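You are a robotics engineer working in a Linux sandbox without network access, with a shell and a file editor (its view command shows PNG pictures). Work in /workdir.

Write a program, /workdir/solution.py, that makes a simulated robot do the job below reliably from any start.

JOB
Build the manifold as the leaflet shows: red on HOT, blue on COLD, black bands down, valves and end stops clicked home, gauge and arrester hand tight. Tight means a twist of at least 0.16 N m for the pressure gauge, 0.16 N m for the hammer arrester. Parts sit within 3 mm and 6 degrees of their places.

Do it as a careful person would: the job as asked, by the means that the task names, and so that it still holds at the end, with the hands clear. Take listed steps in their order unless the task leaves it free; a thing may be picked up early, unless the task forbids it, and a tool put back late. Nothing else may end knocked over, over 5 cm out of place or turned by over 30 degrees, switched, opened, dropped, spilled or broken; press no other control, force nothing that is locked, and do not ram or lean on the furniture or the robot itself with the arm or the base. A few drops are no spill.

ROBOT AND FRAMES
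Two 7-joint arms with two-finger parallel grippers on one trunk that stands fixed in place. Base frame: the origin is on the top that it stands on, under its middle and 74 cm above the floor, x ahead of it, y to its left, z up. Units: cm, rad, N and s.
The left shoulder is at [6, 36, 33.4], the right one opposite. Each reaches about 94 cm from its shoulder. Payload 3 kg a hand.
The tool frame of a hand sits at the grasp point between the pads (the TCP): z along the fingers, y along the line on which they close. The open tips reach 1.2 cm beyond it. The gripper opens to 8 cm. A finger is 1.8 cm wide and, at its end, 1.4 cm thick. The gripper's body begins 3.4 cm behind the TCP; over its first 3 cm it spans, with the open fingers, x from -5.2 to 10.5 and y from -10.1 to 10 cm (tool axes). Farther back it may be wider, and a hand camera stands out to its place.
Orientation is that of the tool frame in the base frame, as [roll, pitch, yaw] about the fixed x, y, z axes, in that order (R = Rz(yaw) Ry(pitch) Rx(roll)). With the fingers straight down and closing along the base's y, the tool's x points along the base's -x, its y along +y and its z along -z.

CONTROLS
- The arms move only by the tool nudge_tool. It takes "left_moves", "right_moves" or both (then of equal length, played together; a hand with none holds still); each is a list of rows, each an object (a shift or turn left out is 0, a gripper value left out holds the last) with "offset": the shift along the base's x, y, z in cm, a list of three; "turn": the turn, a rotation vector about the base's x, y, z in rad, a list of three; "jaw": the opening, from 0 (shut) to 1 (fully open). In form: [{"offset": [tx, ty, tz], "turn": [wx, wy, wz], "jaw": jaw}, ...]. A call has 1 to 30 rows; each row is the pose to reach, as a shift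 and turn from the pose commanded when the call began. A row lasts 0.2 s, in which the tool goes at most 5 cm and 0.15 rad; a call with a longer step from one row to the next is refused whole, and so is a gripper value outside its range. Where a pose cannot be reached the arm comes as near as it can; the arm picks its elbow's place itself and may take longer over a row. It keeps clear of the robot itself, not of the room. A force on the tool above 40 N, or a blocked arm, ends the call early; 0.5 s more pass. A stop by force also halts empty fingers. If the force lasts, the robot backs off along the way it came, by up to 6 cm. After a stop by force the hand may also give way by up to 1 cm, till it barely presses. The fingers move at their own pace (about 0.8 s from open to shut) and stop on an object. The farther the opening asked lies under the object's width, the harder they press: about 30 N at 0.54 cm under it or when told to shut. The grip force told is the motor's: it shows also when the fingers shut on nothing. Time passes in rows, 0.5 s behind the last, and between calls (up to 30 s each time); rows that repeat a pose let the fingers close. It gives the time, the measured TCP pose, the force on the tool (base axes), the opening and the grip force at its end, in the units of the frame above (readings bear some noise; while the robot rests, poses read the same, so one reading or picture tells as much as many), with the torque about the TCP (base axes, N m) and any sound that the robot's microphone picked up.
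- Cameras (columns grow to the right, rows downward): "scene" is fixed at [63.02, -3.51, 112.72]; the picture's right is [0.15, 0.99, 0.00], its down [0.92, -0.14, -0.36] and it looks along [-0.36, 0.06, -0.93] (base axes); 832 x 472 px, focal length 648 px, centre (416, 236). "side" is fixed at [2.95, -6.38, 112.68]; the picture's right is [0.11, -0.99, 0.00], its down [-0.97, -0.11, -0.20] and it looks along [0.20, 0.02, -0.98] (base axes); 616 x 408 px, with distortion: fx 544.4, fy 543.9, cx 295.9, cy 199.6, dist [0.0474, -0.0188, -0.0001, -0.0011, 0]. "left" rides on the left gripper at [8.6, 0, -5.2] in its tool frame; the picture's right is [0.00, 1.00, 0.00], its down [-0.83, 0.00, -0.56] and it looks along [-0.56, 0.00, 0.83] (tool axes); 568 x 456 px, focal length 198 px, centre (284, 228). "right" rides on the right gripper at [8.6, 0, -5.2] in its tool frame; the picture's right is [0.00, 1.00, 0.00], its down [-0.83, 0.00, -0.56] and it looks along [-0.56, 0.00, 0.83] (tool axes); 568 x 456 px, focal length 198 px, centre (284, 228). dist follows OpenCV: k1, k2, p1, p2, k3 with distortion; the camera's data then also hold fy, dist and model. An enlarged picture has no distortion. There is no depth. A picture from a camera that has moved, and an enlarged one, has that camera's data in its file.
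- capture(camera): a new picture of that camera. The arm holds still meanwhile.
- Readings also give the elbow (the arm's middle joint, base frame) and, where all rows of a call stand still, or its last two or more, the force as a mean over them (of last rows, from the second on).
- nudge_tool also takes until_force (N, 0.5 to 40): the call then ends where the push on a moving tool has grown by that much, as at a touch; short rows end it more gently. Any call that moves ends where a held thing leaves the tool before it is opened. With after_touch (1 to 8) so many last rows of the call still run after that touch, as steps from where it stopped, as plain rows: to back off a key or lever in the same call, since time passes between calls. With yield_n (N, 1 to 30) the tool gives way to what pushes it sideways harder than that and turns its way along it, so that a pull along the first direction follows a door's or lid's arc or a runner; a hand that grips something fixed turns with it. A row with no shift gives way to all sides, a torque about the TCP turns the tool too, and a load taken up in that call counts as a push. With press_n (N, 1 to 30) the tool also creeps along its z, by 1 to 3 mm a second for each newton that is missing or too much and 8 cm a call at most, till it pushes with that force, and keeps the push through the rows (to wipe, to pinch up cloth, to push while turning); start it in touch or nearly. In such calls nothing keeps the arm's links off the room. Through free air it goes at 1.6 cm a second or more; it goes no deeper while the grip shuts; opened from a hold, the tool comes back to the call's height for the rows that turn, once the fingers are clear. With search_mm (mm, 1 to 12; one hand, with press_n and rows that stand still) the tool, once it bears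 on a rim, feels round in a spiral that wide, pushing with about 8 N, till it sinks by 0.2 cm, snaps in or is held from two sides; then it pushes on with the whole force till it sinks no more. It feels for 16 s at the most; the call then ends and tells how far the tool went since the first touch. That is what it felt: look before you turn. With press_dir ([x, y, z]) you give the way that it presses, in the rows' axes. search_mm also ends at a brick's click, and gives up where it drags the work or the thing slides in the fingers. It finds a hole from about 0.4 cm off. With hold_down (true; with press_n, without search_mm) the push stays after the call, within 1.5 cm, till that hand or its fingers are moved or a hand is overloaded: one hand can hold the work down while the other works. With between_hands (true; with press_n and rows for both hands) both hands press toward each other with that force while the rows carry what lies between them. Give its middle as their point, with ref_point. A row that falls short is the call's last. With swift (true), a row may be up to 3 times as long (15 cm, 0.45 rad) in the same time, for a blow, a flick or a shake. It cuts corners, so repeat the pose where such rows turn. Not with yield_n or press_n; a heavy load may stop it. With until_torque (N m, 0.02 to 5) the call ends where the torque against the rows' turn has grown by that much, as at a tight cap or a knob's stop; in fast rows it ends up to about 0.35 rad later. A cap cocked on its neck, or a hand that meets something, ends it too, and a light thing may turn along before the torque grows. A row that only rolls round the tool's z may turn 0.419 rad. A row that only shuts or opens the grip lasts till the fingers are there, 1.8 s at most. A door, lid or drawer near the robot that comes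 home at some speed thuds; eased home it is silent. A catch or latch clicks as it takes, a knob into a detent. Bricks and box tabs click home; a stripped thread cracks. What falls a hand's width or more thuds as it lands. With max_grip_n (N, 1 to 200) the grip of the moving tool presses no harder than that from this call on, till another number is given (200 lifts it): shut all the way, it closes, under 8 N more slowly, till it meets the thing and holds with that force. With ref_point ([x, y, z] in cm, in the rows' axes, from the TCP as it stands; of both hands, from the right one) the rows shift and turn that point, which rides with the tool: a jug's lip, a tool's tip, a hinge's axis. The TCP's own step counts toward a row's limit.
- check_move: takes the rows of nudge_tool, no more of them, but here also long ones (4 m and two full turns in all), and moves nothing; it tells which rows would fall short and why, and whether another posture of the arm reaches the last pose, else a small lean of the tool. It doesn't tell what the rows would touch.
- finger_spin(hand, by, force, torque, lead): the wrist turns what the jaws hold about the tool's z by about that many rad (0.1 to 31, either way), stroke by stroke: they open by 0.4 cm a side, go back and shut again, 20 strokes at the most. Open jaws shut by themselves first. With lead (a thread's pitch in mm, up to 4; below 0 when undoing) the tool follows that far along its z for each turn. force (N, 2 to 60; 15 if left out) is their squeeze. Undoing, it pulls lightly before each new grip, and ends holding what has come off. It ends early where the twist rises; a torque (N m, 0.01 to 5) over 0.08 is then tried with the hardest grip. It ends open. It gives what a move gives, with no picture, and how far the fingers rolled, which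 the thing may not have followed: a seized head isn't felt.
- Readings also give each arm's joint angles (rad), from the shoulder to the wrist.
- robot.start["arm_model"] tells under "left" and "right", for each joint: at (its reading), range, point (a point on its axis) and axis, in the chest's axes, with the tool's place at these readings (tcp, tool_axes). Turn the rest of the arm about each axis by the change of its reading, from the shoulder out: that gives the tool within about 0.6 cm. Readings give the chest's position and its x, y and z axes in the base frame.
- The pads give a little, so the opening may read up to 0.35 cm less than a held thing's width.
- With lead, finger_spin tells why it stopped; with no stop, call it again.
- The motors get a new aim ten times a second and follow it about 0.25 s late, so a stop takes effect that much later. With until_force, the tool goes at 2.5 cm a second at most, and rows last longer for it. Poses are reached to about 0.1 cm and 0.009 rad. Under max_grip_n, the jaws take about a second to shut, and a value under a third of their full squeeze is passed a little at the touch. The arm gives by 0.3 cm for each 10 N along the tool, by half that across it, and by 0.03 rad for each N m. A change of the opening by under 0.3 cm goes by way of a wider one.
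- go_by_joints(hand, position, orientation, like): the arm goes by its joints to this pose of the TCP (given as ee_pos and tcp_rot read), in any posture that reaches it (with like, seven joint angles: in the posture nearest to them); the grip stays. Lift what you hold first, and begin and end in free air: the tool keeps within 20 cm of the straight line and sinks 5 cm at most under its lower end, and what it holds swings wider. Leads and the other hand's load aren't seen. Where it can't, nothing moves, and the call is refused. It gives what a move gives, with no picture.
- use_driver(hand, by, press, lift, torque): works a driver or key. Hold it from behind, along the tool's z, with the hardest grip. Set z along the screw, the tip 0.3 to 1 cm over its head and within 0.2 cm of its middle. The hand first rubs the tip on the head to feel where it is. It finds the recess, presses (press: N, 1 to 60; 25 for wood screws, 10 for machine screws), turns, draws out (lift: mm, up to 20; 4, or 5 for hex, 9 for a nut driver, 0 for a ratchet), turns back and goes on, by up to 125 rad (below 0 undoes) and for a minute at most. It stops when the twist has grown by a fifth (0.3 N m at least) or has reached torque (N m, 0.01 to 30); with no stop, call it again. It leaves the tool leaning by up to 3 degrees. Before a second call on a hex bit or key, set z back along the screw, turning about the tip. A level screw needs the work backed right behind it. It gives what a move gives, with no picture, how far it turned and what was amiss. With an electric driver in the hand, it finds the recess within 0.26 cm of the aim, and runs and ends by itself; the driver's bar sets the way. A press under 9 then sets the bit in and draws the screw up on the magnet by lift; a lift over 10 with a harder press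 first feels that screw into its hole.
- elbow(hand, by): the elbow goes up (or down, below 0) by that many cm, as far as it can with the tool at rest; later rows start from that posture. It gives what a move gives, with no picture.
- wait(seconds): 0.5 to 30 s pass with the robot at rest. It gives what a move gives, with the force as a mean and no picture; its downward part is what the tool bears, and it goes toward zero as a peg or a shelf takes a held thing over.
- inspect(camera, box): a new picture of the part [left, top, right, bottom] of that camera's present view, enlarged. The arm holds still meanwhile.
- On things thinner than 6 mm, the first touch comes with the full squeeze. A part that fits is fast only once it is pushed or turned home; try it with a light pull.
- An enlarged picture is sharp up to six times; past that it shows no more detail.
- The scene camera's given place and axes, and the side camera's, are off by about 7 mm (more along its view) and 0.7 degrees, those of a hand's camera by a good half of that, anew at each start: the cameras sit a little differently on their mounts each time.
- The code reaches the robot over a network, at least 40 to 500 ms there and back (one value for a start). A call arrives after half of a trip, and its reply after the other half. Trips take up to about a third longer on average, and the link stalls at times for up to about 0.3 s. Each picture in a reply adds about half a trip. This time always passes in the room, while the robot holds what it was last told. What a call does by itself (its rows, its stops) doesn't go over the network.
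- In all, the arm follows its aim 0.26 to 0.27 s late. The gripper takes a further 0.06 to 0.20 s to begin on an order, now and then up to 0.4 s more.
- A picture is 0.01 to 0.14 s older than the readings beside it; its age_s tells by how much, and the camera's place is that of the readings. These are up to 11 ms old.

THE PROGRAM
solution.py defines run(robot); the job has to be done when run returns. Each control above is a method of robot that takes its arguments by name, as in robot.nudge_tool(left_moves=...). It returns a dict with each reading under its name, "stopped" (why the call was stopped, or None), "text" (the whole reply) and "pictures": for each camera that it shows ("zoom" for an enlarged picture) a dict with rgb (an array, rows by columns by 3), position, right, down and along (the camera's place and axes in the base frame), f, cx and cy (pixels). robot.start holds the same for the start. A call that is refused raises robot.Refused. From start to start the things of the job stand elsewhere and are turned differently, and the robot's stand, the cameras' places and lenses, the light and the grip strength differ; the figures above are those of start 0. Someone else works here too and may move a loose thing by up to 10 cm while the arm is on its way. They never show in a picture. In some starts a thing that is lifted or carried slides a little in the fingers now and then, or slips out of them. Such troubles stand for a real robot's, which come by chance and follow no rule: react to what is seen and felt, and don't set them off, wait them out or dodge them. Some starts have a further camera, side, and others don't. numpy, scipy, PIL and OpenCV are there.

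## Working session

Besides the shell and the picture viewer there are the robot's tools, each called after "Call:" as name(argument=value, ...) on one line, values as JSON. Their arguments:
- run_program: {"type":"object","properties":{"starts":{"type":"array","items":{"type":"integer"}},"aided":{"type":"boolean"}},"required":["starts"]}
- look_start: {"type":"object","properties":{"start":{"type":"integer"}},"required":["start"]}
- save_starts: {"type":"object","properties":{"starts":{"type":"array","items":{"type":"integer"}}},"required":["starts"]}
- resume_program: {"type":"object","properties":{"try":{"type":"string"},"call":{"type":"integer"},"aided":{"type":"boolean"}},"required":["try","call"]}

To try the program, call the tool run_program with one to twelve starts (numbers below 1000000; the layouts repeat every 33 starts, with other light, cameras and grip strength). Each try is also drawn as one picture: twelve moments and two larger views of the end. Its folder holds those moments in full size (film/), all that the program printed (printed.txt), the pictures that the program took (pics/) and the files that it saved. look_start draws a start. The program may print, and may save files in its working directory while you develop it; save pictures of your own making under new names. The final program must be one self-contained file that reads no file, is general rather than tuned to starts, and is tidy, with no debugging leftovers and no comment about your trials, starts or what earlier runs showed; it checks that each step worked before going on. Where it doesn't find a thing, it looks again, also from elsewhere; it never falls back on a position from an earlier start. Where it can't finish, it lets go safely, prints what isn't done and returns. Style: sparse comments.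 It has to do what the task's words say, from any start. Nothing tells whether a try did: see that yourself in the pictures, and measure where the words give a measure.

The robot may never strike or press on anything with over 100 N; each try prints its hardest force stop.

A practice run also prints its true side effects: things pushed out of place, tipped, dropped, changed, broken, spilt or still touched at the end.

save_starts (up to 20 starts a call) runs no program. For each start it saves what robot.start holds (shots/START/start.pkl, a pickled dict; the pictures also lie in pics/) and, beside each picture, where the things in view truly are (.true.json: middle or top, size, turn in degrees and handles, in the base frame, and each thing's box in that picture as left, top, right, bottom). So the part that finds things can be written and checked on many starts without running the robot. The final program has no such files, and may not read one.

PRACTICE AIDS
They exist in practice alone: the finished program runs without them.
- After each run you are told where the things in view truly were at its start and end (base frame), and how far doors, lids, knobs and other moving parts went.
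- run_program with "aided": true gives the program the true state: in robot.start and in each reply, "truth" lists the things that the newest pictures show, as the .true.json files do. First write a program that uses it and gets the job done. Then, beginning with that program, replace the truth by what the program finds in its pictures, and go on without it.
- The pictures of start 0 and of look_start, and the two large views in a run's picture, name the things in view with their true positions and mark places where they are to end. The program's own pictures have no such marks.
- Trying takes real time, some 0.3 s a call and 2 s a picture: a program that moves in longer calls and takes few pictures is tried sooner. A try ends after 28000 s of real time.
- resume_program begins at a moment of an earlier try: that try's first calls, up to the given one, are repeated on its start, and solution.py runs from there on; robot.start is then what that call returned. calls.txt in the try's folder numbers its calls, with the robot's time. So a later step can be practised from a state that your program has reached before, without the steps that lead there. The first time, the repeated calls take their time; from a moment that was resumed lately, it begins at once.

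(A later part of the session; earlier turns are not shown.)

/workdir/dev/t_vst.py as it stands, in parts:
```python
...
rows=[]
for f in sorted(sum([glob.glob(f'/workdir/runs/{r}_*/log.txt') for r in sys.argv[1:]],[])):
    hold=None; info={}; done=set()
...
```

```bash
cd /workdir; cat src/c_parts.py
```

```text
# ---------------------------------------------------------------- the parts


class Shape:
    """A stack of cylinders (from, to, radius, side colour, end colour) along z, measured from the foot."""

    def __init__(self, name, *stack, sunk=0.0):
        self.name, self.stack, self.sunk = name, np.array(stack, float), sunk
        self.length, self.radius = self.stack[:, 1].max(), self.stack[:, 2].max()

    def cast(self, origins, rays):
        """How far each ray goes till it meets the shape, and the colour there (WOOD where it passes by)."""
        low, high, r, side, end = self.stack.T
        origins, rays = np.broadcast_arrays(origins, rays + 1e-9)
        flat = (rays[:, :2] ** 2).sum(1, keepdims=True)
        nearest = -(rays[:, :2] * origins[:, :2]).sum(1, keepdims=True) / flat
        square = r ** 2 - ((origins[:, :2] + nearest * rays[:, :2]) ** 2).sum(1, keepdims=True)
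        half = np.sqrt(np.maximum(square, 0) / flat)
        ends = (np.stack([low, high])[:, None] - origins[:, 2:]) / rays[:, 2:]
        enter = np.maximum(nearest - half, ends.min(0))
        enter[(square < 0) | (enter > np.minimum(nearest + half, ends.max(0)))] = np.inf
        collet = (end == BORE) & ((nearest + half - ends.min(0)) * np.abs(rays[:, 2:]) < 0.24)
        colour = np.where(nearest - half > ends.min(0), side, np.where(collet, WHITE, end))[np.arange(len(rays)), enter.argmin(1)]
        return enter.min(1), np.where(np.isinf(enter.min(1)), WOOD, colour).astype(int)

    @cached_property
    def looks(self):
        """Seen from each of TILTS: points spread over the shape and around it, their colours, and its area."""
        step, reach = 0.08, np.hypot(self.length / 2, self.radius) + 0.6
        grid = plane((-reach, -self.radius - 0.6), (reach, self.radius + 0.6), step, 20.0)
        points, colours, areas = [], [], []
        for tilt in TILTS:
            R = turn([0, tilt, 0])
            origins = grid.reshape(-1, 3) @ R.T
            depth, colour = self.cast(origins + UP * self.length / 2, -R[:, 2])
            gap, nearest = ndi.distance_transform_edt(np.isinf(depth).reshape(grid.shape[:2]), step, return_indices=True)
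            nearest = np.ravel_multi_index(nearest, gap.shape).ravel()
            picks = np.r_[spread(gap == 0, INSIDE), spread((gap > 0.2) & (gap < 0.55), AROUND)]
            points.append(origins[picks] - depth[nearest[picks], None] * R[:, 2])
            colours.append(colour[nearest[picks]])
            areas.append((gap == 0).sum() * step ** 2)
        return np.float32(points), np.array(colours), np.array(areas)

    @cached_property
    def rims(self):
        """Points along every circle on the shape, and the circles' directions there."""
        circles = {(z, r) for z in self.stack[:, :2].ravel() for low, high, r in self.stack[:, :3] if low <= z <= high}
        spokes = [(z, r, heading(np.linspace(0, 2 * np.pi, int(36 * r), endpoint=False))) for z, r in sorted(circles)]
        return np.concatenate([out * r + UP * z for z, r, out in spokes]), np.cross(UP, np.concatenate([out for _, _, out in spokes]))

    def outline(self, eye):
        """The edges seen from the eye: points, directions across them, and the colours before and behind."""
        points, along = ([a] for a in self.rims)
        for low, high, r in self.stack[:, :3]:
            for side in (-1, 1):
                out = heading(bearing(eye) + side * np.arccos(min(1, r / np.hypot(*eye[:2]))))
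                points.append(out * r + np.outer(np.arange(low + 0.1, high, 0.17), UP))
                along.append(np.tile(UP, (len(points[-1]), 1)))
        points, along = np.concatenate(points), np.concatenate(along)
        across = unit(np.cross(points - eye, along))
        (near, before), (far, behind) = (self.cast(eye, points + shift * across - eye) for shift in (-0.002, 0.002))
        shown = (before != behind) & (np.abs(np.minimum(near, far) - 1) * np.linalg.norm(eye) < 0.4)
        return points[shown], across[shown], before[shown], behind[shown]


def spread(mask, count):
    """Flat indices of so many cells, evenly over the mask."""
    fractions = np.outer(np.arange(60 * count), [0.7548777, 0.5698403]) % 1
    cells = np.ravel_multi_index((fractions * mask.shape).astype(int).T, mask.shape)
    return np.resize(cells[mask.ravel()[cells]], count)


TILTS, INSIDE, AROUND = np.linspace(0, np.pi, 25), 110, 40
THREAD = [(0, 1.1, 0.63, BRASS, BRASS), (1.1, 1.9, 0.93, BRASS, BRASS)]
GAUGE = Shape("gauge", *THREAD, (1.9, 3.35, 0.5, BRASS, BRASS), (3.35, 5.2, 2.47, BLACK, BLACK), (5.2, 5.5, 2.22, BLACK, WHITE),
              sunk=1.9)
ARRESTER = Shape("arrester", *THREAD, (1.9, 2.8, 1.0, COPPER, COPPER), (2.8, 9.05, 1.37, COPPER, COPPER),
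                 (9.05, 9.65, 1.11, COPPER, COPPER), (9.65, 9.95, 0.7, COPPER, COPPER), sunk=1.9)
VALVE = Shape("valve", (0, 0.25, 1.2, WHITE, WHITE), (0.25, 2.1, 1.35, BRASS, BRASS), (0.65, 1.52, 1.42, PAINT, PAINT),
              (2.1, 4.1, 1.32, BRASS, BRASS), (4.1, 5.75, 1.12, BRASS, BRASS), (5.75, 5.98, 1.1, WHITE, WHITE),
              (-0.01, 5.99, 0.66, BORE, BORE))
RISER = Shape("riser", (0, 7.8, 0.45, PAINT, PAINT), (0.13, 7.67, 0.615, PAINT, PAINT), (2.0, 2.48, 0.63, BLACK, BLACK), sunk=1.9)
STOP = Shape("end stop", (0, 0.25, 1.05, WHITE, WHITE), (0.25, 2.3, 1.15, BRASS, BRASS), (2.3, 2.5, 1.05, BRASS, BRASS),
             (-0.01, 1.0, 0.66, BORE, BORE))
THREADED = (GAUGE, ARRESTER)
SHAPES = (*THREADED, VALVE, RISER, STOP)
HANDLE = Shape("handle", (0, 3.0, 0.15, PAINT, PAINT), (0.12, 2.88, 0.29, PAINT, PAINT))
HANDLE_POINTS = np.array(every([2.05, 2.35], np.linspace(-1.35, 1.35, 10), [2.85, 3.1, 3.35])).T


@dataclass(eq=False)
class Part:
    """A shape at its foot p, with axes R: z along it, and for a valve x towards the handle."""
    shape: Shape
    p: np.ndarray
    R: np.ndarray
    colour: int = None
    match: float = 0.0

    def at(self, height):
        return self.p + self.R[:, 2] * height

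    @property
    def middle(self):
        return self.at(self.shape.length / 2)

    @property
    def top(self):
        return self.at(self.shape.length)

    @property
    def upright(self):
        return self.R[2, 2] > 0.97

    @property
    def standing(self):
        return abs(self.R[2, 2]) > 0.97

    def carried(self, p, R):
        """From a tool's frame into the base frame."""
        return replace(self, p=p + R @ self.p, R=R @ self.R)

    def within(self, p, R):
        return self.carried(-p @ R, R.T)

    def tool_for(self, hold):
        """The tool's pose that has the part here, if it is held so."""
        R = self.R @ hold.R.T
        return self.p - R @ hold.p, R

    def shifted(self, by):
        return replace(self, p=self.p + by)

    def reversed(self):
        return replace(self, p=self.top, R=self.R * [1, -1, -1])

    def gaps(self, ground):
        """How far it is over the ground where it comes nearest, and over the lowest ground under it."""
        points = np.concatenate(self.hulls())
        return (points[:, 2] - ground.height(ground.tight, points)).min(), points[:, 2].min() - ground.height(ground.bare, points).min()

    def hulls(self, grow=0.0):
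        """Its convex pieces, each as points around it."""
        spokes = heading(np.linspace(0, 2 * np.pi, 16, endpoint=False))
        pieces = [np.r_[spokes * (r + grow) + UP * (low - grow), spokes * (r + grow) + UP * (high + grow)]
                  for low, high, r in self.shape.stack[:, :3]]
        if self.shape is VALVE:
            pieces.append(box([1.0, -1.5, 2.6], [2.5, 1.5, 3.6], grow))
        return [self.p + piece @ self.R.T for piece in pieces]


# What a pixel that looks like each material (columns) says for a surface of each material (rows).
WORTH = np.float32([[1.0, 0.4, 0.0, 0.0, 0.5, 0.3, -0.8],
                    [0.0, 1.0, 0.2, -0.8, 0.2, 0.0, -0.8],
                    [-0.3, 0.1, 1.0, -0.8, -0.3, 0.0, -0.8],
                    [-0.3, -0.5, -0.8, 1.0, -0.3, 0.0, -0.8],
                    [0.1, -0.3, -0.3, -0.3, 1.0, 0.0, -0.5],
                    [0.0, -0.2, 0.0, 0.0, -0.2, 1.0, -0.6],
                    [-0.2, -0.1, 1.0, 1.0, -0.2, 0.0, -0.8],
                    [0.6, 0.3, 0.0, 0.0, 0.0, 1.0, -0.3],
                    [-0.5, -0.5, -0.5, -0.5, 0.0, 0.0, 1.0]])


class Search:
    """Finds parts by trying poses of their shapes against the colours in several views."""

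    def __init__(self, views, known, ground):
        self.views, self.ground, self.maps = views, ground, []
        self.random = np.random.default_rng(0)
        for view in views:
            worth = np.concatenate([np.int8(view.materials(rows) @ WORTH[:WOOD].T * 80) for rows in np.array_split(view.rgb, 12)])
            worth[view.cover(known)] = 0
            self.maps.append(worth)

    def explain(self, part):
        for view, worth in zip(self.views, self.maps):
            mask = view.cover(part.hulls(0.1))
            worth[mask] = np.minimum(worth[mask], 0)

    def seeds(self, low, high):
        """Places that look like metal or paint, or like the gauge, from all sides."""
        found = []
        images = [np.dstack([m[..., [BRASS, COPPER, PAINT]].max(-1), m[..., [WHITE, BLACK]].max(-1)]).clip(0).view(np.uint8)
                  for m in self.maps]
        for z in (1.5, 2.8, 4.2, 5.8):
            grid = plane(low, high, 0.4, z).astype(np.float32)
            total, count = 0, 0.2
            for view, image in zip(self.views, images):
                uv = view.project(grid)
                seen = (view.shows(uv) * view.trust(grid))[..., None]
                total, count = total + seen * sample(image, uv) / 80, count + seen
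            for score, blur in zip(np.moveaxis(total / count, -1, 0), (1.0, 2.5)):
                score = ndi.gaussian_filter(score, blur) - 0.8 * ndi.gaussian_filter(score, 9.0)
                peaks = (score == ndi.maximum_filter(score, 5)) & (score > 0.3)
                found += zip(score[peaks] / blur, grid[peaks])
        kept = []
        for _, point in sorted(found, key=lambda entry: -entry[0]):
            if all(np.linalg.norm((point - other)[:2]) > 1.5 for other in kept):
                kept.append(point)
        return kept

    def best_views(self, point):
        trust = np.array([v.trust(point) * v.sees(point) for v in self.views])
        return [(k, trust[k], np.linalg.norm(self.views[k].eye - point)) for k in np.argsort(-trust)[:5] if trust[k] > 0.15 * trust.max()]

    def score(self, shape, middles, axes, chosen, only=None):
        """For each pose, how well the pixels agree with the shape (-1 to 1), and the area that it shows."""
        points, colours, areas = shape.looks
        total, area, weights = 0, 0, 1e-6
        for k, trust, distance in chosen:
            view, worth = self.views[k], self.maps[k]
            towards = unit(view.eye - middles)
            tilt = np.rint(np.arccos((towards * axes).sum(1).clip(-1, 1)) / TILTS[1]).astype(int)
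            uv = view.project(points[tilt] @ np.float32(frame(axes, towards)).transpose(0, 2, 1) + np.float32(middles)[:, None])
            u, v = view.cells(uv)
            says = worth[v, u, colours[tilt]] * view.shows(uv) / 80
            counts = (points[tilt, :, 2] > shape.sunk - shape.length / 2) | (says > 0) | (axes[:, 2:] < 0.9)
            counts &= True if only is None else colours[tilt] == only
            inside = (says * counts)[:, :INSIDE].sum(1) / (counts[:, :INSIDE].sum(1) + 1e-6)
            total += trust * (inside - 0.6 * np.maximum(says[:, INSIDE:], 0).mean(1))
            area, weights = area + trust * areas[tilt] * distance ** 2 / ((view.eye - middles) ** 2).sum(1), weights + trust
        return total / weights, area / weights

    def try_shape(self, shape, seed, chosen):
        """The best standing, upside-down or lying pose of the shape near the seed."""
        rng, best = self.random, []
        for rise in {GAUGE: (1, 0.48, 0, -1), ARRESTER: (1, 0), RISER: (1, 0)}.get(shape, (1, 0, -1)):
            flat = np.sqrt(1 - rise ** 2)
            count = 300 if flat else 60
            axes = heading(rng.uniform(0, 7, count)) * flat + UP * rise
            middles = seed + rng.normal(0, 0.4 * shape.radius + 0.2, (count, 3))
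            middles += axes * rng.uniform(-0.4, 0.4, (count, 1)) * shape.length
            rest = np.max((shape.length / 2 - shape.stack[:, :2]) * rise + shape.stack[:, 2:3] * flat)
            middles[:, 2] = rest + rng.choice([0, 0.9, 0.9, 0.9, 2.8], count)
            for step, needed in ((0.4, -0.3), (0.3, 0.0), (0.2, 0.1), (0.12, 0.15), (0.07, 0.2), (0, 1)):
                match, area = self.score(shape, middles, axes, chosen)
                top = np.argsort(-match * area)[:5]
                if match.max() < needed:
                    break
                picks = np.r_[top, np.repeat(top, [16, 8, 5, 3, 3])]
                jitter = rng.normal(0, step, (2, len(picks), 3)) * (np.arange(len(picks)) >= 5)[:, None]
                middles = middles[picks] + jitter[0]
                axes = unit(axes[picks] + jitter[1] * flat * 2 / shape.length)
                middles[:, 2] = middles[:, 2].clip(rest - 0.3, rest + 3.2)
            p, R = middles[top[0]] - axes[top[0]] * shape.length / 2, frame(axes[top[0]], [0.8, 0.6, 0.013])
            best.append(((match[top[0]] + 0.04 * (rise == 1)) * area[top[0]], Part(shape, p, R)))
        return max(best, key=lambda entry: entry[0])[1]

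    def merit(self, part):
        chosen = self.best_views(part.middle)
        if not chosen:
            return 0.0
        pose = part.shape, part.middle[None], part.R[None, :, 2], chosen
        (part.match,), (area,) = self.score(*pose)
        telling = ({VALVE: WHITE, GAUGE: WHITE} if part.upright else {VALVE: PAINT, GAUGE: BRASS, RISER: BLACK}).get(part.shape)
        if part.match < (0.15 if part.shape is STOP else 0.28) or self.score(*pose, only=telling)[0][0] < 0.1:
            return 0.0
        return (part.match - 0.1) * area

    def parts(self, seeds, shapes):
        pool = []
        for seed in seeds:
            chosen = self.best_views(seed)
            if len(chosen) < min(2, len(self.views)):
                continue
            around = seed + box([-0.6] * 3, [0.6] * 3)
            seen = np.mean([self.views[k].colours(around).mean(0) for k, _, _ in chosen], 0)
            clues = {GAUGE: seen[BLACK] + seen[WHITE] - 0.4, ARRESTER: seen[COPPER], VALVE: seen[BRASS], RISER: seen[RED] + seen[BLUE],
                     STOP: seen[BRASS]}
            pool += [self.try_shape(shape, seed, chosen) for shape in SHAPES if shape in shapes and clues[shape] > 0.13]
        found = []
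        while pool:
            merits = [self.merit(part) for part in pool]
            best = pool[int(np.argmax(merits))]
            pool = [part for part, merit in zip(pool, merits) if merit > 0 and part is not best]
            if max(merits) <= 0:
                break
            best = settle(best, [self.views[k] for k, _, _ in self.best_views(best.middle)], all_hulls(found), self.ground)
            if best.match > 0.45:
                self.explain(best)
                found.append(best)
                pool = [part for part in pool if np.linalg.norm(part.middle - best.middle) > 1.6]
        return found


def all_hulls(parts, grow=0.0):
    return [hull for part in parts for hull in part.hulls(grow)]


def settle(guess, views, others, ground):
    """Fits a resting part to the views, with its colour, its right end up and its handle."""
    def fitted(*poses):
        return [refine(pose, views, others, ground, (1, 1, 1, *[0.015 if pose.standing else 0.2] * 3)) for pose in poses]

    def sunk(fit):
        return max(-fit.gaps(ground)[1] - fit.shape.sunk - 0.25, 0)

    fits = fitted(guess, guess.reversed()) if guess.shape is RISER or not guess.upright else fitted(guess)
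    if guess.shape is STOP and (not guess.upright or sunk(fits[0]) or fits[0].match < 0.6):
        resting = np.r_[guess.middle[:2], ground.height(ground.bare, guess.middle) + STOP.radius]
        rivals = [(guess.middle, UP)] + [(resting, axis) for axis in (UP, *heading(np.arange(8) * np.pi / 4))]
        fits += fitted(*(Part(STOP, middle - axis * STOP.length / 2, frame(axis, [0.8, 0.6, 0.013])) for middle, axis in rivals))
    agreement, contrast = likeness(fits, views, others)
    return dress(fits[np.argmax([fit.match + 0.05 * fit.upright - sunk(fit) for fit in fits] + agreement + 0.5 * contrast)], views)


def dress(part, views, lead=0.0):
    """Settles a part's colour, and where a valve's handle points; it takes a lead of that much to overrule what the part has."""
    if part.shape is VALVE:
        rolls = part.R @ turn(np.outer(np.arange(0, 2 * np.pi, 0.01), UP))
        points, band = part.p + HANDLE_POINTS @ rolls.transpose(0, 2, 1), part.hulls(0.15)[2:3]
    elif part.shape is RISER:
        rolls, points, band = [part.R], part.at(np.linspace(3, 7.5, 20)[None, :, None]), []
    else:
        return part

    def shown(left_out):
        seen = sum(view.trust(part.middle) * view.colours(points)[..., RED:BLUE + 1]
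                   * (1 - sample(view.cover(left_out).view(np.uint8), view.project(points)))[..., None] for view in views)
        return ndi.gaussian_filter1d(seen.mean(1), 8, axis=0, mode="wrap")

    rough = shown(band)
    if lead and rough[0, part.colour - RED] + lead > rough.max():
        return part
    roll, colour = np.unravel_index(rough.argmax(), rough.shape)
    near = np.abs(wrap(0.01 * (np.arange(len(rolls)) - roll))) < 0.8
    return replace(part, R=rolls[np.argmax(shown([])[:, colour] * near)], colour=RED + int(colour))


def true_handle(part, views, others, ground):
    """A valve turned a little, to where the edges of its handle show."""
    for _ in range(2 * (part.shape is VALVE)):
        guess = Part(HANDLE, np.array([2.2, -1.5, 3.1]), frame([0, 1, 0], UP)).carried(part.p, part.R)
        handle = refine(guess, views, others, ground, (0.15, 0.3, 0.03, 0.01, 0.01, 0.15), part.R, 0.3).within(part.p, part.R)
        if handle.match > (0.55 if len(views) < 3 else 0.3):
            part = replace(part, R=part.R @ turn(UP * (0.8 * bearing(handle.middle) + 0.2 * (bearing(handle.R[:, 2]) - np.pi / 2))))
    return part


def edge_offsets(part, view, reach, hidden, ground):
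    """For points on the part's outline: the direction across it, and how far off the picture shows that edge."""
    points, across, before, behind = part.shape.outline((view.eye - part.p) @ part.R)
    points, across = part.p + points @ part.R.T, across @ part.R.T
    sight = points[:, None] + unit(view.eye - points)[:, None] * np.arange(0, 4, 0.4)[:, None]
    under = ground.height(ground.bare, sight)
    bare = ((under < 2) | (sight[..., 2] > under + 0.2)).all(1)
    pixel = np.linalg.norm(view.eye - part.middle) / view.f
    step, span = 0.5 * pixel, int(max(4, 0.2 / pixel))
    offsets = step * np.arange(-int(reach / step) - span - 2, int(reach / step) + span + 3)
    uv = view.project(points[:, None] + across[:, None] * offsets[:, None])
    clear = bare & view.shows(uv).all(1) & (sample(hidden, uv).max(1) == 0)
    pixels = sample(view.rgb, uv)
    says = np.cumsum(np.einsum("nsk,nk->ns", view.materials(pixels), WORTH[behind] - WORTH[before]), 1)
    change = (says[:, 2 * span:] - 2 * says[:, span:-span] + says[:, :-2 * span]) / span
    slope = np.linalg.norm(np.diff(ndi.gaussian_filter1d(np.sqrt(pixels + 12), 1.5, axis=1), axis=1), axis=-1)[:, span:1 - span]
    middles = offsets[span:-span] + step / 2
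    peak = (slope * ramp(change, 0.2, 1.5) * (1.5 - np.abs(middles) / (reach + pixel))).argmax(1)
    rows, near = np.arange(len(peak)), np.abs(np.arange(len(middles)) - peak[:, None]) <= 3
    weight = np.maximum(slope - 0.5 * slope[rows, peak, None], 1e-9) * near
    found = weight @ middles / weight.sum(1)
    return points[clear], across[clear], found[clear], (ramp(change[rows, peak], 0.3, 1.0) / (0.02 + 0.4 * pixel))[clear]


def refine(part, views, others, ground, give, axes=np.eye(3), reach=0.4):
    """Fits the pose to the edges in the views; give is how far it may shift along and turn about the axes.
    Returns the fitted part, whose match is the share of its outline that was found."""
    guess, fit = part, replace(part)
    views = [view for view in views if view.sees(part.middle)]
    hidden = [hiding(part, view, others) for view in views]
    prior = np.kron(np.eye(2), axes.T) / np.array(give)[:, None]
    fit.match = 0.0
    for wide in np.geomspace(reach, 0.1, 5) if views else ():
        points, across, found, sure = map(np.concatenate, zip(*(edge_offsets(fit, v, wide, h, ground) for v, h in zip(views, hidden))))
        if (sure > 0).sum() < 12:
            return replace(guess, match=0.0)
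        rows = np.c_[across, np.cross(points - fit.middle, across)]
        drift, step = np.r_[fit.middle - guess.middle, rotvec(fit.R @ guess.R.T)], np.zeros(6)
        for scale in (0.7 * wide, 0.4 * wide, 0.25 * wide, 0.25 * wide):
            weight = 0.1 * sure ** 2 / (1 + ((rows @ step - found) / scale) ** 2)
            step = np.linalg.solve(rows.T * weight @ rows + prior.T @ prior, rows.T @ (weight * found) - prior.T @ prior @ drift)
        middle, fit.R = fit.middle + step[:3], turn(step[3:]) @ fit.R
        fit.p = middle - fit.R[:, 2] * fit.shape.length / 2
        fit.match = np.mean((sure > 0) & (np.abs(rows @ step - found) < 0.1))
    return fit


def likeness(poses, views, others):
    """For rival poses of one thing: how well the colours in the views agree with each, and how plainly its white
    collet or black band stands out from the rest."""
    first, seen, colours, weights = poses[0], [], [], []
    reach = np.hypot(first.shape.length / 2, first.shape.radius) + max(np.linalg.norm(pose.middle - first.middle) for pose in poses)
    grid = plane((-reach, -reach), (reach, reach), first.shape.radius / 14, 0).reshape(-1, 3)
    for view in views:
        points = first.middle + grid @ frame(view.eye - first.middle, [0.8, 0.6, 0.013]).T
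        uv = view.project(points)
        clear = view.shows(uv) & (sample(hiding(first, view, others), uv) == 0)
        seen.append(view.materials(sample(view.rgb, uv)[clear]))
        colours.append([pose.shape.cast((view.eye - pose.p) @ pose.R, (points[clear] - view.eye) @ pose.R)[1] for pose in poses])
        weights.append(np.full(clear.sum(), min(view.f / np.linalg.norm(view.eye - first.middle), 20) ** 2))
    shares = (np.hstack(colours)[..., None] == np.arange(WOOD)) * np.concatenate(weights)[:, None]
    sums, areas = shares.transpose(0, 2, 1) @ np.concatenate(seen), shares.sum(1)
    whole = areas.sum(1).max() + 1e-9
    mark = BLACK if first.shape is RISER else WHITE
    marked = sums[..., mark] / (areas + 0.01 * whole)
    return (sums * WORTH[:WOOD]).sum((1, 2)) / whole, marked[:, mark] - np.delete(marked, mark, 1).max(1)


def hiding(part, view, others):
    return view.cover([hull for hull in others if not behind_part(hull, part, view)]).view(np.uint8)


def behind_part(hull, part, view):
    return np.linalg.norm(hull - view.eye, axis=1).min() > np.linalg.norm(part.middle - view.eye) + part.shape.length / 3
```

```bash
cd /workdir; cat src/d_board.py
```

```text
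# ---------------------------------------------------------------- the board

STUB_TOP, PORT_TOP, MAT_TOP = 9.88, 8.2, 0.9
COLD, HOT = -4.8, 4.8
STUBS = np.array([[x, y, STUB_TOP] for x in (COLD, HOT) for y in (-7.0, 0.0, 7.0)])
PORT_Y = 14.3
LABELS = {BLUE: -9.2, RED: 11.9}
MAT = box([-16.0, -40.5, 0], [18.0, 47.5, MAT_TOP])
WOODWORK = [box([-11.0, -12.5, 0], [13.5, 19.5, 2.8]), *(box([x - 2, -35, 0], [x + 2, -17, 2.8]) for x in (5.0, 12.5)),
            *(box([7.8, y - 1.7, 0], [11.2, y + 1.7, 2.8]) for y in (28.0, 38.0))]
TRAY = [box([-26, 49.9, 0], [35, 90, 5.3]), box([-26, 51.5, 0], [35, 90, 9.5])]
TABLE = box([-26, -40.5, 0], [32, 49, 0])
HEADER = Shape("header", (0, 30.5, 1.6, COPPER, COPPER), (6.7, 8.1, 1.95, PAINT, PAINT), (21.7, 23.1, 1.95, PAINT, PAINT))
STUB = Shape("stub", (0, 4.0, 0.635, COPPER, COPPER), (0, 1.6, 0.9, COPPER, COPPER))
PORT = Shape("port", (0, 2.5, 1.15, BRASS, BRASS))
MARKS = ([(x, y, 5.8, COPPER) for x in (COLD, HOT) for y in (-10, -8.5, -5.5, -2, 2, 3.5, 5, 9)]
         + [(x, y, 5.8, BRASS) for x in (COLD, HOT) for y in (14.5, 17.5, 18.5)]
         + [(x + dx, y, 5.5, colour) for x, colour in ((COLD, BLUE), (HOT, RED)) for dx in (-1.4, 1.4) for y in (-3.8, 11.2)]
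         + [(x, y, 2.8, colour) for colour, x in LABELS.items() for y in (0.6, 2.5, 4.5, 6.4)])


@dataclass
class Board:
    """The jig with its mat and racks. Its frame lies under the stubs, x from COLD to HOT and y towards the ports."""
    p: np.ndarray
    yaw: float

    def at(self, local):
        return self.p + np.asarray(local, float) @ turn(UP * self.yaw).T

    def fittings(self):
        along = frame(heading(self.yaw + np.pi / 2), UP)
        return ([Part(HEADER, self.at([x, -11.2, 4.8]), along) for x in (COLD, HOT)]
                + [Part(STUB, self.at(stub - UP * STUB.length), np.eye(3)) for stub in STUBS]
                + [Part(PORT, self.at([x, PORT_Y, PORT_TOP - PORT.length]), np.eye(3)) for x in (COLD, HOT)])

    def hulls(self):
        """Everything on it that has a part's colour."""
        labels = [self.at(box([x - 1.3, -0.2, 2.7], [x + 1.3, 7.2, 2.8])) for x in LABELS.values()]
        return labels + all_hulls(self.fittings(), 0.2)


def find_board(view):
    """A first guess from the pipes, clips and labels in one wide view, or None."""
    marks = np.array(MARKS)
    colours = marks[:, 3].astype(int)
    image = np.concatenate([view.materials(rows)[..., :WHITE] for rows in np.array_split(view.rgb, 12)])
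    centre, yaw = view.eye * [1, 1, 0], 0.0
    for reach, step, swing in ((36, 1.5, np.pi), (2, 0.25, 0.15)):
        blurred = cv2.GaussianBlur(image, (0, 0), 2.5 * step)
        places = plane(centre - reach, centre + reach, step, 0).reshape(-1, 1, 3)
        best = -1
        for angle in yaw + np.arange(-swing, swing, step / 15):
            uv = view.project(np.float32(places + marks[:, :3] @ turn(UP * angle).T))
            u, v = view.cells(uv)
            scores = (blurred[v, u, colours] * view.shows(uv)).mean(1)
            if scores.max() > best:
                best, centre, yaw = scores.max(), places[scores.argmax(), 0], angle
    return Board(centre, yaw) if best > 0.45 else None


def stub_centre(view, guess, reach):
    """Where the picture shows the grey disc on top of a stub, or None."""
    step = 0.06
    grid = plane(guess - reach - 1, guess + reach + 1, step, guess[2])
    rgb, seen = view.pixels(grid), view.sees(grid)
    grey = seen * ramp(np.linalg.norm(chroma(rgb) - view.camera.wood + [0.14, 0.23], axis=-1) + 0.2 * rgb[..., 1] / view.light, 0.42, 0.27)
    score = cv2.filter2D(grey, -1, ring(0, 0.4, step)) - cv2.filter2D(np.maximum(grey, ~seen), -1, ring(0.68, 0.95, step))
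    score[np.linalg.norm(grid - guess, axis=-1) > reach] = 0
    if score.max() < 0.72:
        return None
    centre = first = grid.reshape(-1, 3)[score.argmax()]
    spokes = heading(np.linspace(0, 2 * np.pi, 40, endpoint=False))
    radii = np.linspace(0.25, 0.8, 23)
    for _ in range(3):
        rise = np.diff(view.pixels(centre + spokes[:, None] * radii[:, None]) @ [1, 0, -1], axis=1)
        weight = np.maximum(rise - 0.5 * rise.max(1, keepdims=True), 0) + 1e-9
        edge = weight @ (radii[1:] + radii[:-1]) / 2 / weight.sum(1)
        fit = least_squares(lambda c: spokes[:, :2] @ c[:2] + c[2] - edge, [0, 0, 0.55], loss="cauchy", f_scale=0.03)
        centre = centre + [fit.x[0], fit.x[1], 0]
    return view.project(centre) if np.median(np.abs(fit.fun)) < 0.035 and np.linalg.norm(centre - first) < 0.22 else None


def calibrate(views, board):
    """Fits the board and the cameras' mounts to the stubs in the views; tells whether that worked."""
    cameras = list(dict.fromkeys(view.camera for view in views))
    strip = board.at(plane((-2, -6), (2, 12), 0.3, 2.8))
    for camera in cameras:
        camera.wood = np.median(np.concatenate([chroma(v.pixels(strip))[v.sees(strip)] for v in views if v.camera is camera]), 0)
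    for reach in (1.5, 0.6, 0.3):
        found = [(view, stub, stub_centre(view, board.at(stub), reach)) for view in views for stub in STUBS]
        found = [entry for entry in found if entry[2] is not None]
        if min(sum(view.camera is camera for view, _, _ in found) for camera in cameras) < 14:
            return False

        def misfit(x):
            moved, errors = Board(np.r_[x[:2], 0], x[2]), x[3:].reshape(-1, 6)
            lens = {view: view.camera.place(view.p, view.R, errors[cameras.index(view.camera)]) for view in views}
            out = []
            for view, stub, uv in found:
                local = (moved.at(stub) - lens[view][0]) @ lens[view][1]
                out.append(view.centre + view.f * local[:2] / local[2] - uv)
            return np.r_[np.ravel(out), np.ravel(errors * [0.2, 0.2, 0.2, 10, 10, 10])]

        fit = least_squares(misfit, np.r_[board.p[:2], board.yaw, np.ravel([c.error for c in cameras])], loss="cauchy", f_scale=0.4)
        board.p, board.yaw = np.r_[fit.x[:2], 0], fit.x[2]
        for camera, error in zip(cameras, fit.x[3:].reshape(-1, 6)):
            camera.error = error
        for view in views:
            view.settle()
    return np.median(np.abs(fit.fun)) < 0.35


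def find_leaflet(views, board):
    """Slices of the sloping card behind the board, from where its print agrees between the views."""
    prints = [(view, cv2.GaussianBlur(view.rgb[..., 1], (0, 0), view.f / 130)) for view in views]
    y, z = np.meshgrid(np.arange(-30, 40, 0.5), np.arange(3, 16, 0.5), indexing="ij")

    def agreement(foot, slope, part=np.s_[:]):
        points = np.float32(board.at(np.stack([foot + slope * z[part], y[part], z[part]], -1)))
        details, seen = [], np.array([view.sees(points) for view, _ in prints])
        for view, grey in prints:
            detail = np.log(sample(grey, view.project(points)) + 12)
            detail -= cv2.blur(detail, (5, 5))
            details.append(detail / np.sqrt(cv2.blur(detail ** 2, (5, 5)) + 1e-4))
        details, count = np.array(details) * seen, seen.sum(0)
        return ((details.sum(0) ** 2 - (details ** 2).sum(0)) / (count * (count - 1) + 1)).mean(1)

    middles, slopes = np.meshgrid(np.arange(20, 34, 0.5), np.arange(0.2, 0.9, 0.1))
    foot, slope = max(zip((middles - 9 * slopes).ravel(), slopes.ravel()), key=lambda c: agreement(*c, np.s_[45:90]).mean())
    profile = ndi.gaussian_filter1d(agreement(foot, slope), 2)
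    if profile.max() < 0.25:
        return []
    card = y[profile > 0.25 * profile.max(), 0]
    middle, half = (card.min() + card.max()) / 2, max(np.ptp(card) / 2 + 0.5, 22.6)
    return [board.at(box([foot + slope * (top - 1) - 0.3, middle - half, 0], [foot + 30, middle + half, top])) for top in range(1, 26)]
```

```bash
cd /workdir; grep -B3 -A2 "slipped out" runs/0[234]*/log.txt | grep -v joints | grep "slipped\|held \|search\|hold v" | cut -c1-200 | sed 's/runs\///; s/\/log.txt//' | head -70; sed -n 46,52p runs/047_start33/log.txt | cut -c1-150
```

```text
033_start0-[357 896]   held bval(-2.38,0.00,5.09 ax 0.42,-0.00,-0.91 m0.84) w 2.39
033_start0:[360 900] PRINT valve 1 on COLD: the valve slipped out of the fingers
033_start0-[377 924] search 31.39,32.02,2.00 14 views 51 3 [0, 0, 3, 6, 6] bval(32.30,32.34,0.90 m0.82) bval(23.93,31.94,0.90 m0.84) bval(23.98,24.94,0.90 m0.81) missing []
033_start18-[1039 1835]   held end(-1.08,-0.00,2.06 ax 0.56,0.00,-0.83 m0.59) w 2.21
033_start18-[1040 1837]   stopped: stopped in row 5 (right hand): the held thing left the tool; the commanded pose is now the measured one
033_start18:[1040 1837] PRINT end stop 3 on COLD: the end stop slipped out of the fingers
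033_start18-[1058 1859] search 14.30,-21.51,2.00 14 views 121 3 [0, 0, 0, 0, 1] end(13.71,-17.23,0.98 ax -0.89,-0.46,0.04 m0.85) missing []
033_start2-[384 814]   held bval(-0.91,-0.00,5.46 ax 0.15,0.00,-0.99 m0.81) w 2.28
033_start2-[388 820]   stopped: stopped in row 7 (left hand): the held thing left the tool; the commanded pose is now the measured one
033_start2:[388 820] PRINT valve 1 on COLD: the valve slipped out of the fingers
033_start2-[402 834] search 33.04,10.45,2.00 14 views 51 3 [0, 0, 3, 6, 6] missing []
033_start2-[901 1548]   held end(-0.53,-0.00,1.72 ax 0.30,-0.00,-0.95 m0.99) w 2.25
033_start2:[902 1549] PRINT end stop 3 on HOT: the end stop slipped out of the fingers
033_start2-[917 1566] search 31.63,-27.91,2.00 14 views 106 3 [0, 0, 0, 0, 4] end(36.90,-16.81,0.90 m0.80) end(24.16,-33.62,0.90 m0.93) end(31.81,-28.48,0.90 m0.87) end(27.50,-20.46,0.90 
033_start5-[901 1494]   held end(-0.82,0.00,1.55 ax 0.44,0.00,-0.90 m0.97) w 2.28
033_start5:[902 1496] PRINT end stop 2 on COLD: the end stop slipped out of the fingers
033_start5-[919 1517] search 29.08,-31.77,2.00 14 views 107 3 [0, 0, 0, 0, 2] end(23.65,-28.25,0.90 m0.82) end(29.00,-31.81,0.90 m0.80) missing []
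033_start7-[220 493]   held arr(4.39,-0.00,1.32 ax -0.98,0.00,-0.19 m0.85) w 2.7
033_start7-[221 495]   stopped: stopped in row 5 (left hand): the held thing left the tool; the commanded pose is now the measured one
033_start7:[221 495] PRINT arrester on HOT: the arrester slipped out of the fingers
033_start7-[237 517] search 57.68,36.26,2.00 14 views 38 3 [0, 1, 6, 6, 6] arr(54.79,40.43,1.28 ax 0.72,-0.69,0.01 m0.75) missing []
033_start7-[1005 1801]   stopped: stopped in row 11 (right hand): the held thing left the tool; the commanded pose is now the measured one
033_start7:[1005 1801] PRINT valve 3 on COLD: the valve slipped out of the fingers
033_start7-[1354 2477]   held bval(-0.03,0.00,5.37 ax 0.00,0.00,-1.00 m0.95) w 2.34
033_start7-[1358 2482]   stopped: stopped in row 8 (right hand): the held thing left the tool; the commanded pose is now the measured one
033_start7:[1358 2482] PRINT valve 3 on COLD: the valve slipped out of the fingers
033_start7-[1373 2501] search 42.33,-19.98,2.00 14 views 182 3 [0, 0, 1, 6, 6] bris(37.55,-27.49,0.90 m0.99) rris(37.50,-20.50,0.90 m0.97) bris(45.04,-27.49,0.90 m0.97) bris(45.00,-20.48,
033_start7-[1438 2631]   held bval(-0.06,0.00,5.43 ax 0.01,-0.00,-1.00 m0.92) w 2.35
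033_start7:[1439 2633] PRINT valve 3 on COLD: the valve slipped out of the fingers
033_start7-[1455 2653] search 58.57,-33.97,2.00 14 views 194 3 [0, 0, 1, 6, 6] bval(57.58,-39.22,1.73 ax -0.99,-0.06,-0.12 m0.81) rris(45.01,-34.48,0.90 m0.96) missing []
033_start7-[1515 2754]   held bval(3.96,0.00,4.39 ax -0.76,0.00,-0.65 m0.82) w 2.29
033_start7:[1516 2756] PRINT valve 3 on COLD: the valve slipped out of the fingers
033_start7-[1517 2757]   stopped: stopped in row 1 (right hand): the held thing left the tool; the commanded pose is now the measured one
036_start2-[170 407]   held arr(-0.06,-0.00,7.48 ax 0.00,0.00,-1.00 m0.80) w 2.76
036_start2-[174 412]   stopped: stopped in row 7 (left hand): the held thing left the tool; the commanded pose is now the measured one
036_start2:[174 412] PRINT arrester on HOT: the arrester slipped out of the fingers
036_start2-[189 430] search 43.99,17.38,2.00 14 views 29 3 [0, 0, 6, 6, 6] rval(36.50,24.97,0.90 m0.84) missing ['arrester on HOT']
036_start2-[246 500] search 37.50,-1.48,0.00 60 views 32 12 [0, 0, 6, 6, 6] missing ['arrester on HOT']
037_start10:[1335 2177] PRINT end stop 2 on COLD: the end stop slipped out of the fingers
037_start10-[1349 2192] search 58.91,-32.10,2.00 14 views 166 3 [0, 0, 0, 0, 0] missing ['end stop 2 on COLD']
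037_start18-[344 711]   held arr(3.30,0.00,2.41 ax -0.88,0.00,-0.47 m0.92) w 2.65
037_start18-[348 717]   stopped: stopped in row 10 (left hand): the held thing left the tool; the commanded pose is now the measured one
037_start18:[348 717] PRINT arrester on HOT: the arrester slipped out of the fingers
037_start18-[363 735] search 50.97,29.66,2.00 14 views 59 3 [0, 1, 6, 6, 6] arr(50.59,26.12,1.58 ax 0.95,0.30,-0.01 m0.84) end(46.40,42.08,0.90 m0.83) missing []
037_start20-[444 1011]   held bval(-3.80,0.00,4.20 ax 0.67,-0.00,-0.74 m0.95) w 2.3
037_start20-[445 1013]   stopped: stopped in row 5 (left hand): the held thing left the tool; the commanded pose is now the measured one
037_start20:[445 1013] PRINT valve 2 on COLD: the valve slipped out of the fingers
037_start20-[462 1031] search 22.56,32.54,2.00 14 views 55 3 [0, 0, 2, 6, 7] bval(23.93,24.99,0.90 m0.77) bval(22.48,32.57,0.90 m0.75) missing []
037_start20-[475 1054]   held bval(-3.84,0.00,4.25 ax 0.67,-0.00,-0.74 m0.96) w 2.3
037_start20:[476 1055] PRINT valve 2 on COLD: the valve slipped out of the fingers
037_start20-[493 1080] search 22.43,32.58,2.00 14 views 60 3 [0, 0, 2, 6, 7] bval(23.98,25.01,0.90 m0.81) bval(22.57,32.51,0.90 m0.79) missing []
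037_start6-[371 943]   held rval(-3.87,-0.00,4.09 ax 0.69,0.00,-0.73 m0.88) w 2.38
037_start6:[372 945] PRINT valve 3 on HOT: the valve slipped out of the fingers
037_start6-[388 966] search 23.89,38.94,2.00 14 views 47 3 [0, 0, 4, 6, 6] rval(24.06,39.04,0.90 m0.78) bval(31.50,31.99,0.90 m0.70) bval(23.97,32.00,0.90 m0.74) bval(23.92,24.98,0.90 m0.
037_start6-[503 1134]   held bval(-3.17,-0.00,4.70 ax 0.56,0.00,-0.83 m0.87) w 2.31
037_start6:[504 1136] PRINT valve 2 on COLD: the valve slipped out of the fingers
037_start6-[521 1157] search 23.94,25.04,2.00 14 views 63 3 [0, 0, 2, 6, 6] bval(24.01,32.04,0.90 m0.77) bval(24.06,24.96,0.90 m0.81) missing []
037_start6-[881 1717]   held end(0.21,-0.00,1.69 ax -0.01,0.00,-1.00 m0.92) w 2.22
037_start6-[884 1722]   stopped: stopped in row 5 (right hand): the held thing left the tool; the commanded pose is now the measured one
037_start6:[884 1722] PRINT end stop 1 on HOT: the end stop slipped out of the fingers
037_start6-[899 1741] search 41.24,-28.91,2.00 14 views 103 3 [0, 0, 0, 0, 6] end(41.50,-29.31,0.90 m0.82) end(33.38,-35.38,0.90 m0.87) missing []
037_start7-[315 839]   held rval(-3.16,0.00,4.72 ax 0.56,-0.00,-0.83 m0.95) w 2.34
037_start7:[316 840] PRINT valve 2 on HOT: the valve slipped out of the fingers
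037_start7-[332 862] search 29.14,26.34,2.00 14 views 45 3 [0, 0, 5, 6, 6] bval(23.92,25.00,0.90 m0.79) bval(22.98,32.80,0.90 m0.71) rval(29.13,26.34,0.90 m0.74) rval(23.97,38.98,0.90 m0.
038_start12-[128 173]   held rval(0.04,0.00,5.34 ax 0.01,-0.00,-1.00 m0.84) w 2.32
038_start12-[133 177]   stopped: stopped in row 3 (left hand): the held thing left the tool; the commanded pose is now the measured one
038_start12:[133 177] PRINT valve 1 on HOT: the valve slipped out of the fingers
038_start12-[148 195] search 37.91,17.44,2.00 14 views 25 3 [0, 0, 6, 0, 0] bval(27.86,26.28,0.90 m0.64) rval(37.88,17.63,0.90 m0.83) bval(29.04,20.05,0.90 m0.84) bval(35.67,26.25,0.90 m0
039_start12-[176 232]   held rval(-0.83,-0.00,5.36 ax 0.15,0.00,-0.99 m0.83) w 2.35
039_start12-[177 234]   stopped: stopped in row 5 (left hand): the held thing left the tool; the commanded pose is now the measured one
[320 739]   hold v41 True d -0.03,0.00,0.01 -0.02,-0.28,0.02 m0.70 y-0.60 l0.45
[328 751]   touch 37.26,-1.37,9.78 F 0.32,-0.40,0.93
[343 769]   insert valve 2 on HOT True 0.03,-0.01,0.06
[346 772] GRASP left rval(23.99,38.98,0.90 m0.79) y-0.26 l0.75 cost 4.7 open 3.7
[356 788]   stopped: stopped in row 2 (left hand): the force on the tool passed its limit at 40 N (the readings are from after the stop); the commande
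[356 788]   held rval(-3.77,-0.00,4.22 ax 0.67,-0.00,-0.74 m0.91) w 2.32
[364 796]   hold v45 True d -0.03,-0.00,-0.07 -0.23,-0.63,0.26 m0.83 y-0.29 l0.74
```

```bash
cd /workdir; ls runs/036_start2 runs/036_start2/film | head -30; grep -B3 -A2 "slipped out" runs/04*/log.txt | grep -v joints | grep "slipped\|search\|left the tool" | cut -c1-170 | sed 's/runs\///; s/\/log.txt//' | head -50; grep -A8 "slipped out" runs/033_start2/log.txt | head -14 | cut -c1-200
```

```text
runs/036_start2:
calls.txt
film
film.png
log.txt
pics
printed.txt
solution.py
views.pkl

runs/036_start2/film:
00_0s.png
01_24s.png
02_49s.png
03_85s.png
04_116s.png
05_162s.png
06_201s.png
07_333s.png
08_430s.png
09_611s.png
10_756s.png
11_922s.png
041_start18:[372 862] PRINT valve 1 on HOT: the valve slipped out of the fingers
041_start18-[385 874] search 31.54,25.08,2.00 14 views 49 3 [0, 0, 6, 6, 6] bval(23.92,24.98,0.90 m0.83) bval(23.97,31.99,0.90 m0.87) rval(31.71,24.84,0.90 m
041_start18:[1110 1855] PRINT end stop 1 on HOT: the end stop slipped out of the fingers
041_start18-[1142 1906] search 36.80,6.14,2.00 14 views 147 3 [0, 0, 0, 0, 6] end(39.88,1.13,2.80 m0.62) missing []
041_start21-[404 828]   stopped: stopped in row 3 (left hand): the held thing left the tool; the commanded pose is now the measured one
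041_start21-[406 832]   stopped: stopped in row 5 (left hand): the held thing left the tool; the commanded pose is now the measured one
041_start21:[406 832] PRINT valve 3 on HOT: the valve slipped out of the fingers
041_start21-[423 854] search 28.98,34.06,2.00 14 views 49 3 [0, 0, 4, 6, 6] bval(36.52,27.02,0.90 m0.78) rval(29.22,34.09,0.90 m0.82) bval(29.03,27.01,0.90 m
041_start24-[1011 1809]   stopped: stopped in row 5 (right hand): the held thing left the tool; the commanded pose is now the measured one
041_start24:[1011 1809] PRINT end stop 1 on COLD: the end stop slipped out of the fingers
041_start24-[1028 1833] search 25.66,-39.46,2.00 14 views 99 3 [0, 0, 0, 0, 3] end(25.58,-39.27,0.90 m0.84) missing []
041_start24:[1211 2119] PRINT end stop 2 on COLD: the end stop slipped out of the fingers
041_start24-[1228 2142] search 30.54,-34.05,2.00 14 views 124 3 [0, 0, 0, 0, 2] end(30.50,-33.99,0.90 m0.96) missing []
041_start26-[279 675]   stopped: stopped in row 5 (left hand): the held thing left the tool; the commanded pose is now the measured one
041_start26:[279 675] PRINT valve 1 on HOT: the valve slipped out of the fingers
041_start26-[294 690] search 42.14,36.50,2.00 14 views 36 3 [0, 0, 6, 6, 6] rval(39.30,24.01,0.90 m0.75) bval(36.43,31.96,0.90 m0.85) rval(41.96,36.62,0.90 m
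041_start29-[381 844]   stopped: stopped in row 4 (left hand): the held thing left the tool; the commanded pose is now the measured one
041_start29:[381 844] PRINT valve 3 on HOT: the valve slipped out of the fingers
041_start29-[397 863] search 23.95,39.01,2.00 14 views 44 3 [0, 0, 4, 6, 6] bval(30.51,32.47,0.90 m0.75) rval(23.79,39.05,0.90 m0.77) bval(24.04,25.04,0.90 m
045_start0-[1013 2048]   stopped: stopped in row 8 (right hand): the held thing left the tool; the commanded pose is now the measured one
045_start0:[1013 2048] PRINT end stop 2 on HOT: the end stop slipped out of the fingers
045_start0-[1028 2070] search 47.86,-16.84,2.00 14 views 124 3 [0, 0, 0, 0, 5] end(43.50,-10.76,2.80 m0.86) missing []
045_start5-[284 659]   stopped: stopped in row 5 (left hand): the held thing left the tool; the commanded pose is now the measured one
045_start5:[284 659] PRINT valve 1 on HOT: the valve slipped out of the fingers
045_start5-[299 676] search 31.58,38.96,2.00 14 views 36 3 [0, 0, 6, 6, 6] rval(24.03,39.00,0.90 m0.88) bval(24.01,31.95,0.90 m0.83) rval(30.61,26.66,0.90 m0
047_start52-[302 745]   stopped: stopped in row 5 (left hand): the held thing left the tool; the commanded pose is now the measured one
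047_start52:[302 745] PRINT valve 1 on HOT: the valve slipped out of the fingers
047_start52-[317 759] search 31.19,25.16,2.00 14 views 36 3 [0, 0, 6, 6, 7] rval(31.70,24.72,2.32 ax -0.94,-0.05,0.32 m0.72) bval(22.51,33.23,0.90 m0.77) bva
047_start61:[190 479] PRINT arrester on HOT: the arrester slipped out of the fingers
047_start61-[205 500] search 46.82,32.52,2.00 14 views 29 3 [0, 1, 6, 6, 6] arr(46.98,32.77,0.90 m0.82) bval(36.44,32.02,0.90 m0.87) rval(36.45,24.99,0.90 m0
[388 820] PRINT valve 1 on COLD: the valve slipped out of the fingers
[402 834] search 33.04,10.45,2.00 14 views 51 3 [0, 0, 3, 6, 6] missing []
[404 838] GRASP left bval(35.85,25.74,0.90 m0.83) y0.35 l0.15 cost 1.0 open 3.7
[412 850]   held bval(-0.79,-0.00,5.43 ax 0.16,-0.00,-0.99 m0.83) w 2.34
[419 856]   hold v57 True d -0.02,-0.00,0.02 0.07,-0.15,-0.36 m0.76 y0.44 l0.16
[446 893]   insert valve 1 on COLD True 0.01,0.02,-0.06
[449 896] GRASP left bval(29.00,24.98,0.90 m0.69) y-0.96 l0.45 cost 1.8 open 3.7
[458 912]   held bval(-2.48,-0.00,5.11 ax 0.43,0.00,-0.90 m0.90) w 2.37
[465 919]   hold v61 True d -0.00,0.01,0.05 -0.29,0.05,0.57 m0.85 y-0.91 l0.44
--
[902 1549] PRINT end stop 3 on HOT: the end stop slipped out of the fingers
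[917 1566] search 31.63,-27.91,2.00 14 views 106 3 [0, 0, 0, 0, 4] end(36.90,-16.81,0.90 m0.80) end(24.16,-33.62,0.90 m0.93) end(31.81,-28.48,0.90 m0.87) end(27.50,-20.46,0.90 m0.81) missing []
[919 1571] GRASP right end(31.81,-28.48,0.90 m0.87) y0.70 l0.30 cost 1.2 open 3.5
[927 1582]   held end(-0.52,0.00,1.64 ax 0.30,-0.00,-0.95 m0.94) w 2.23
```

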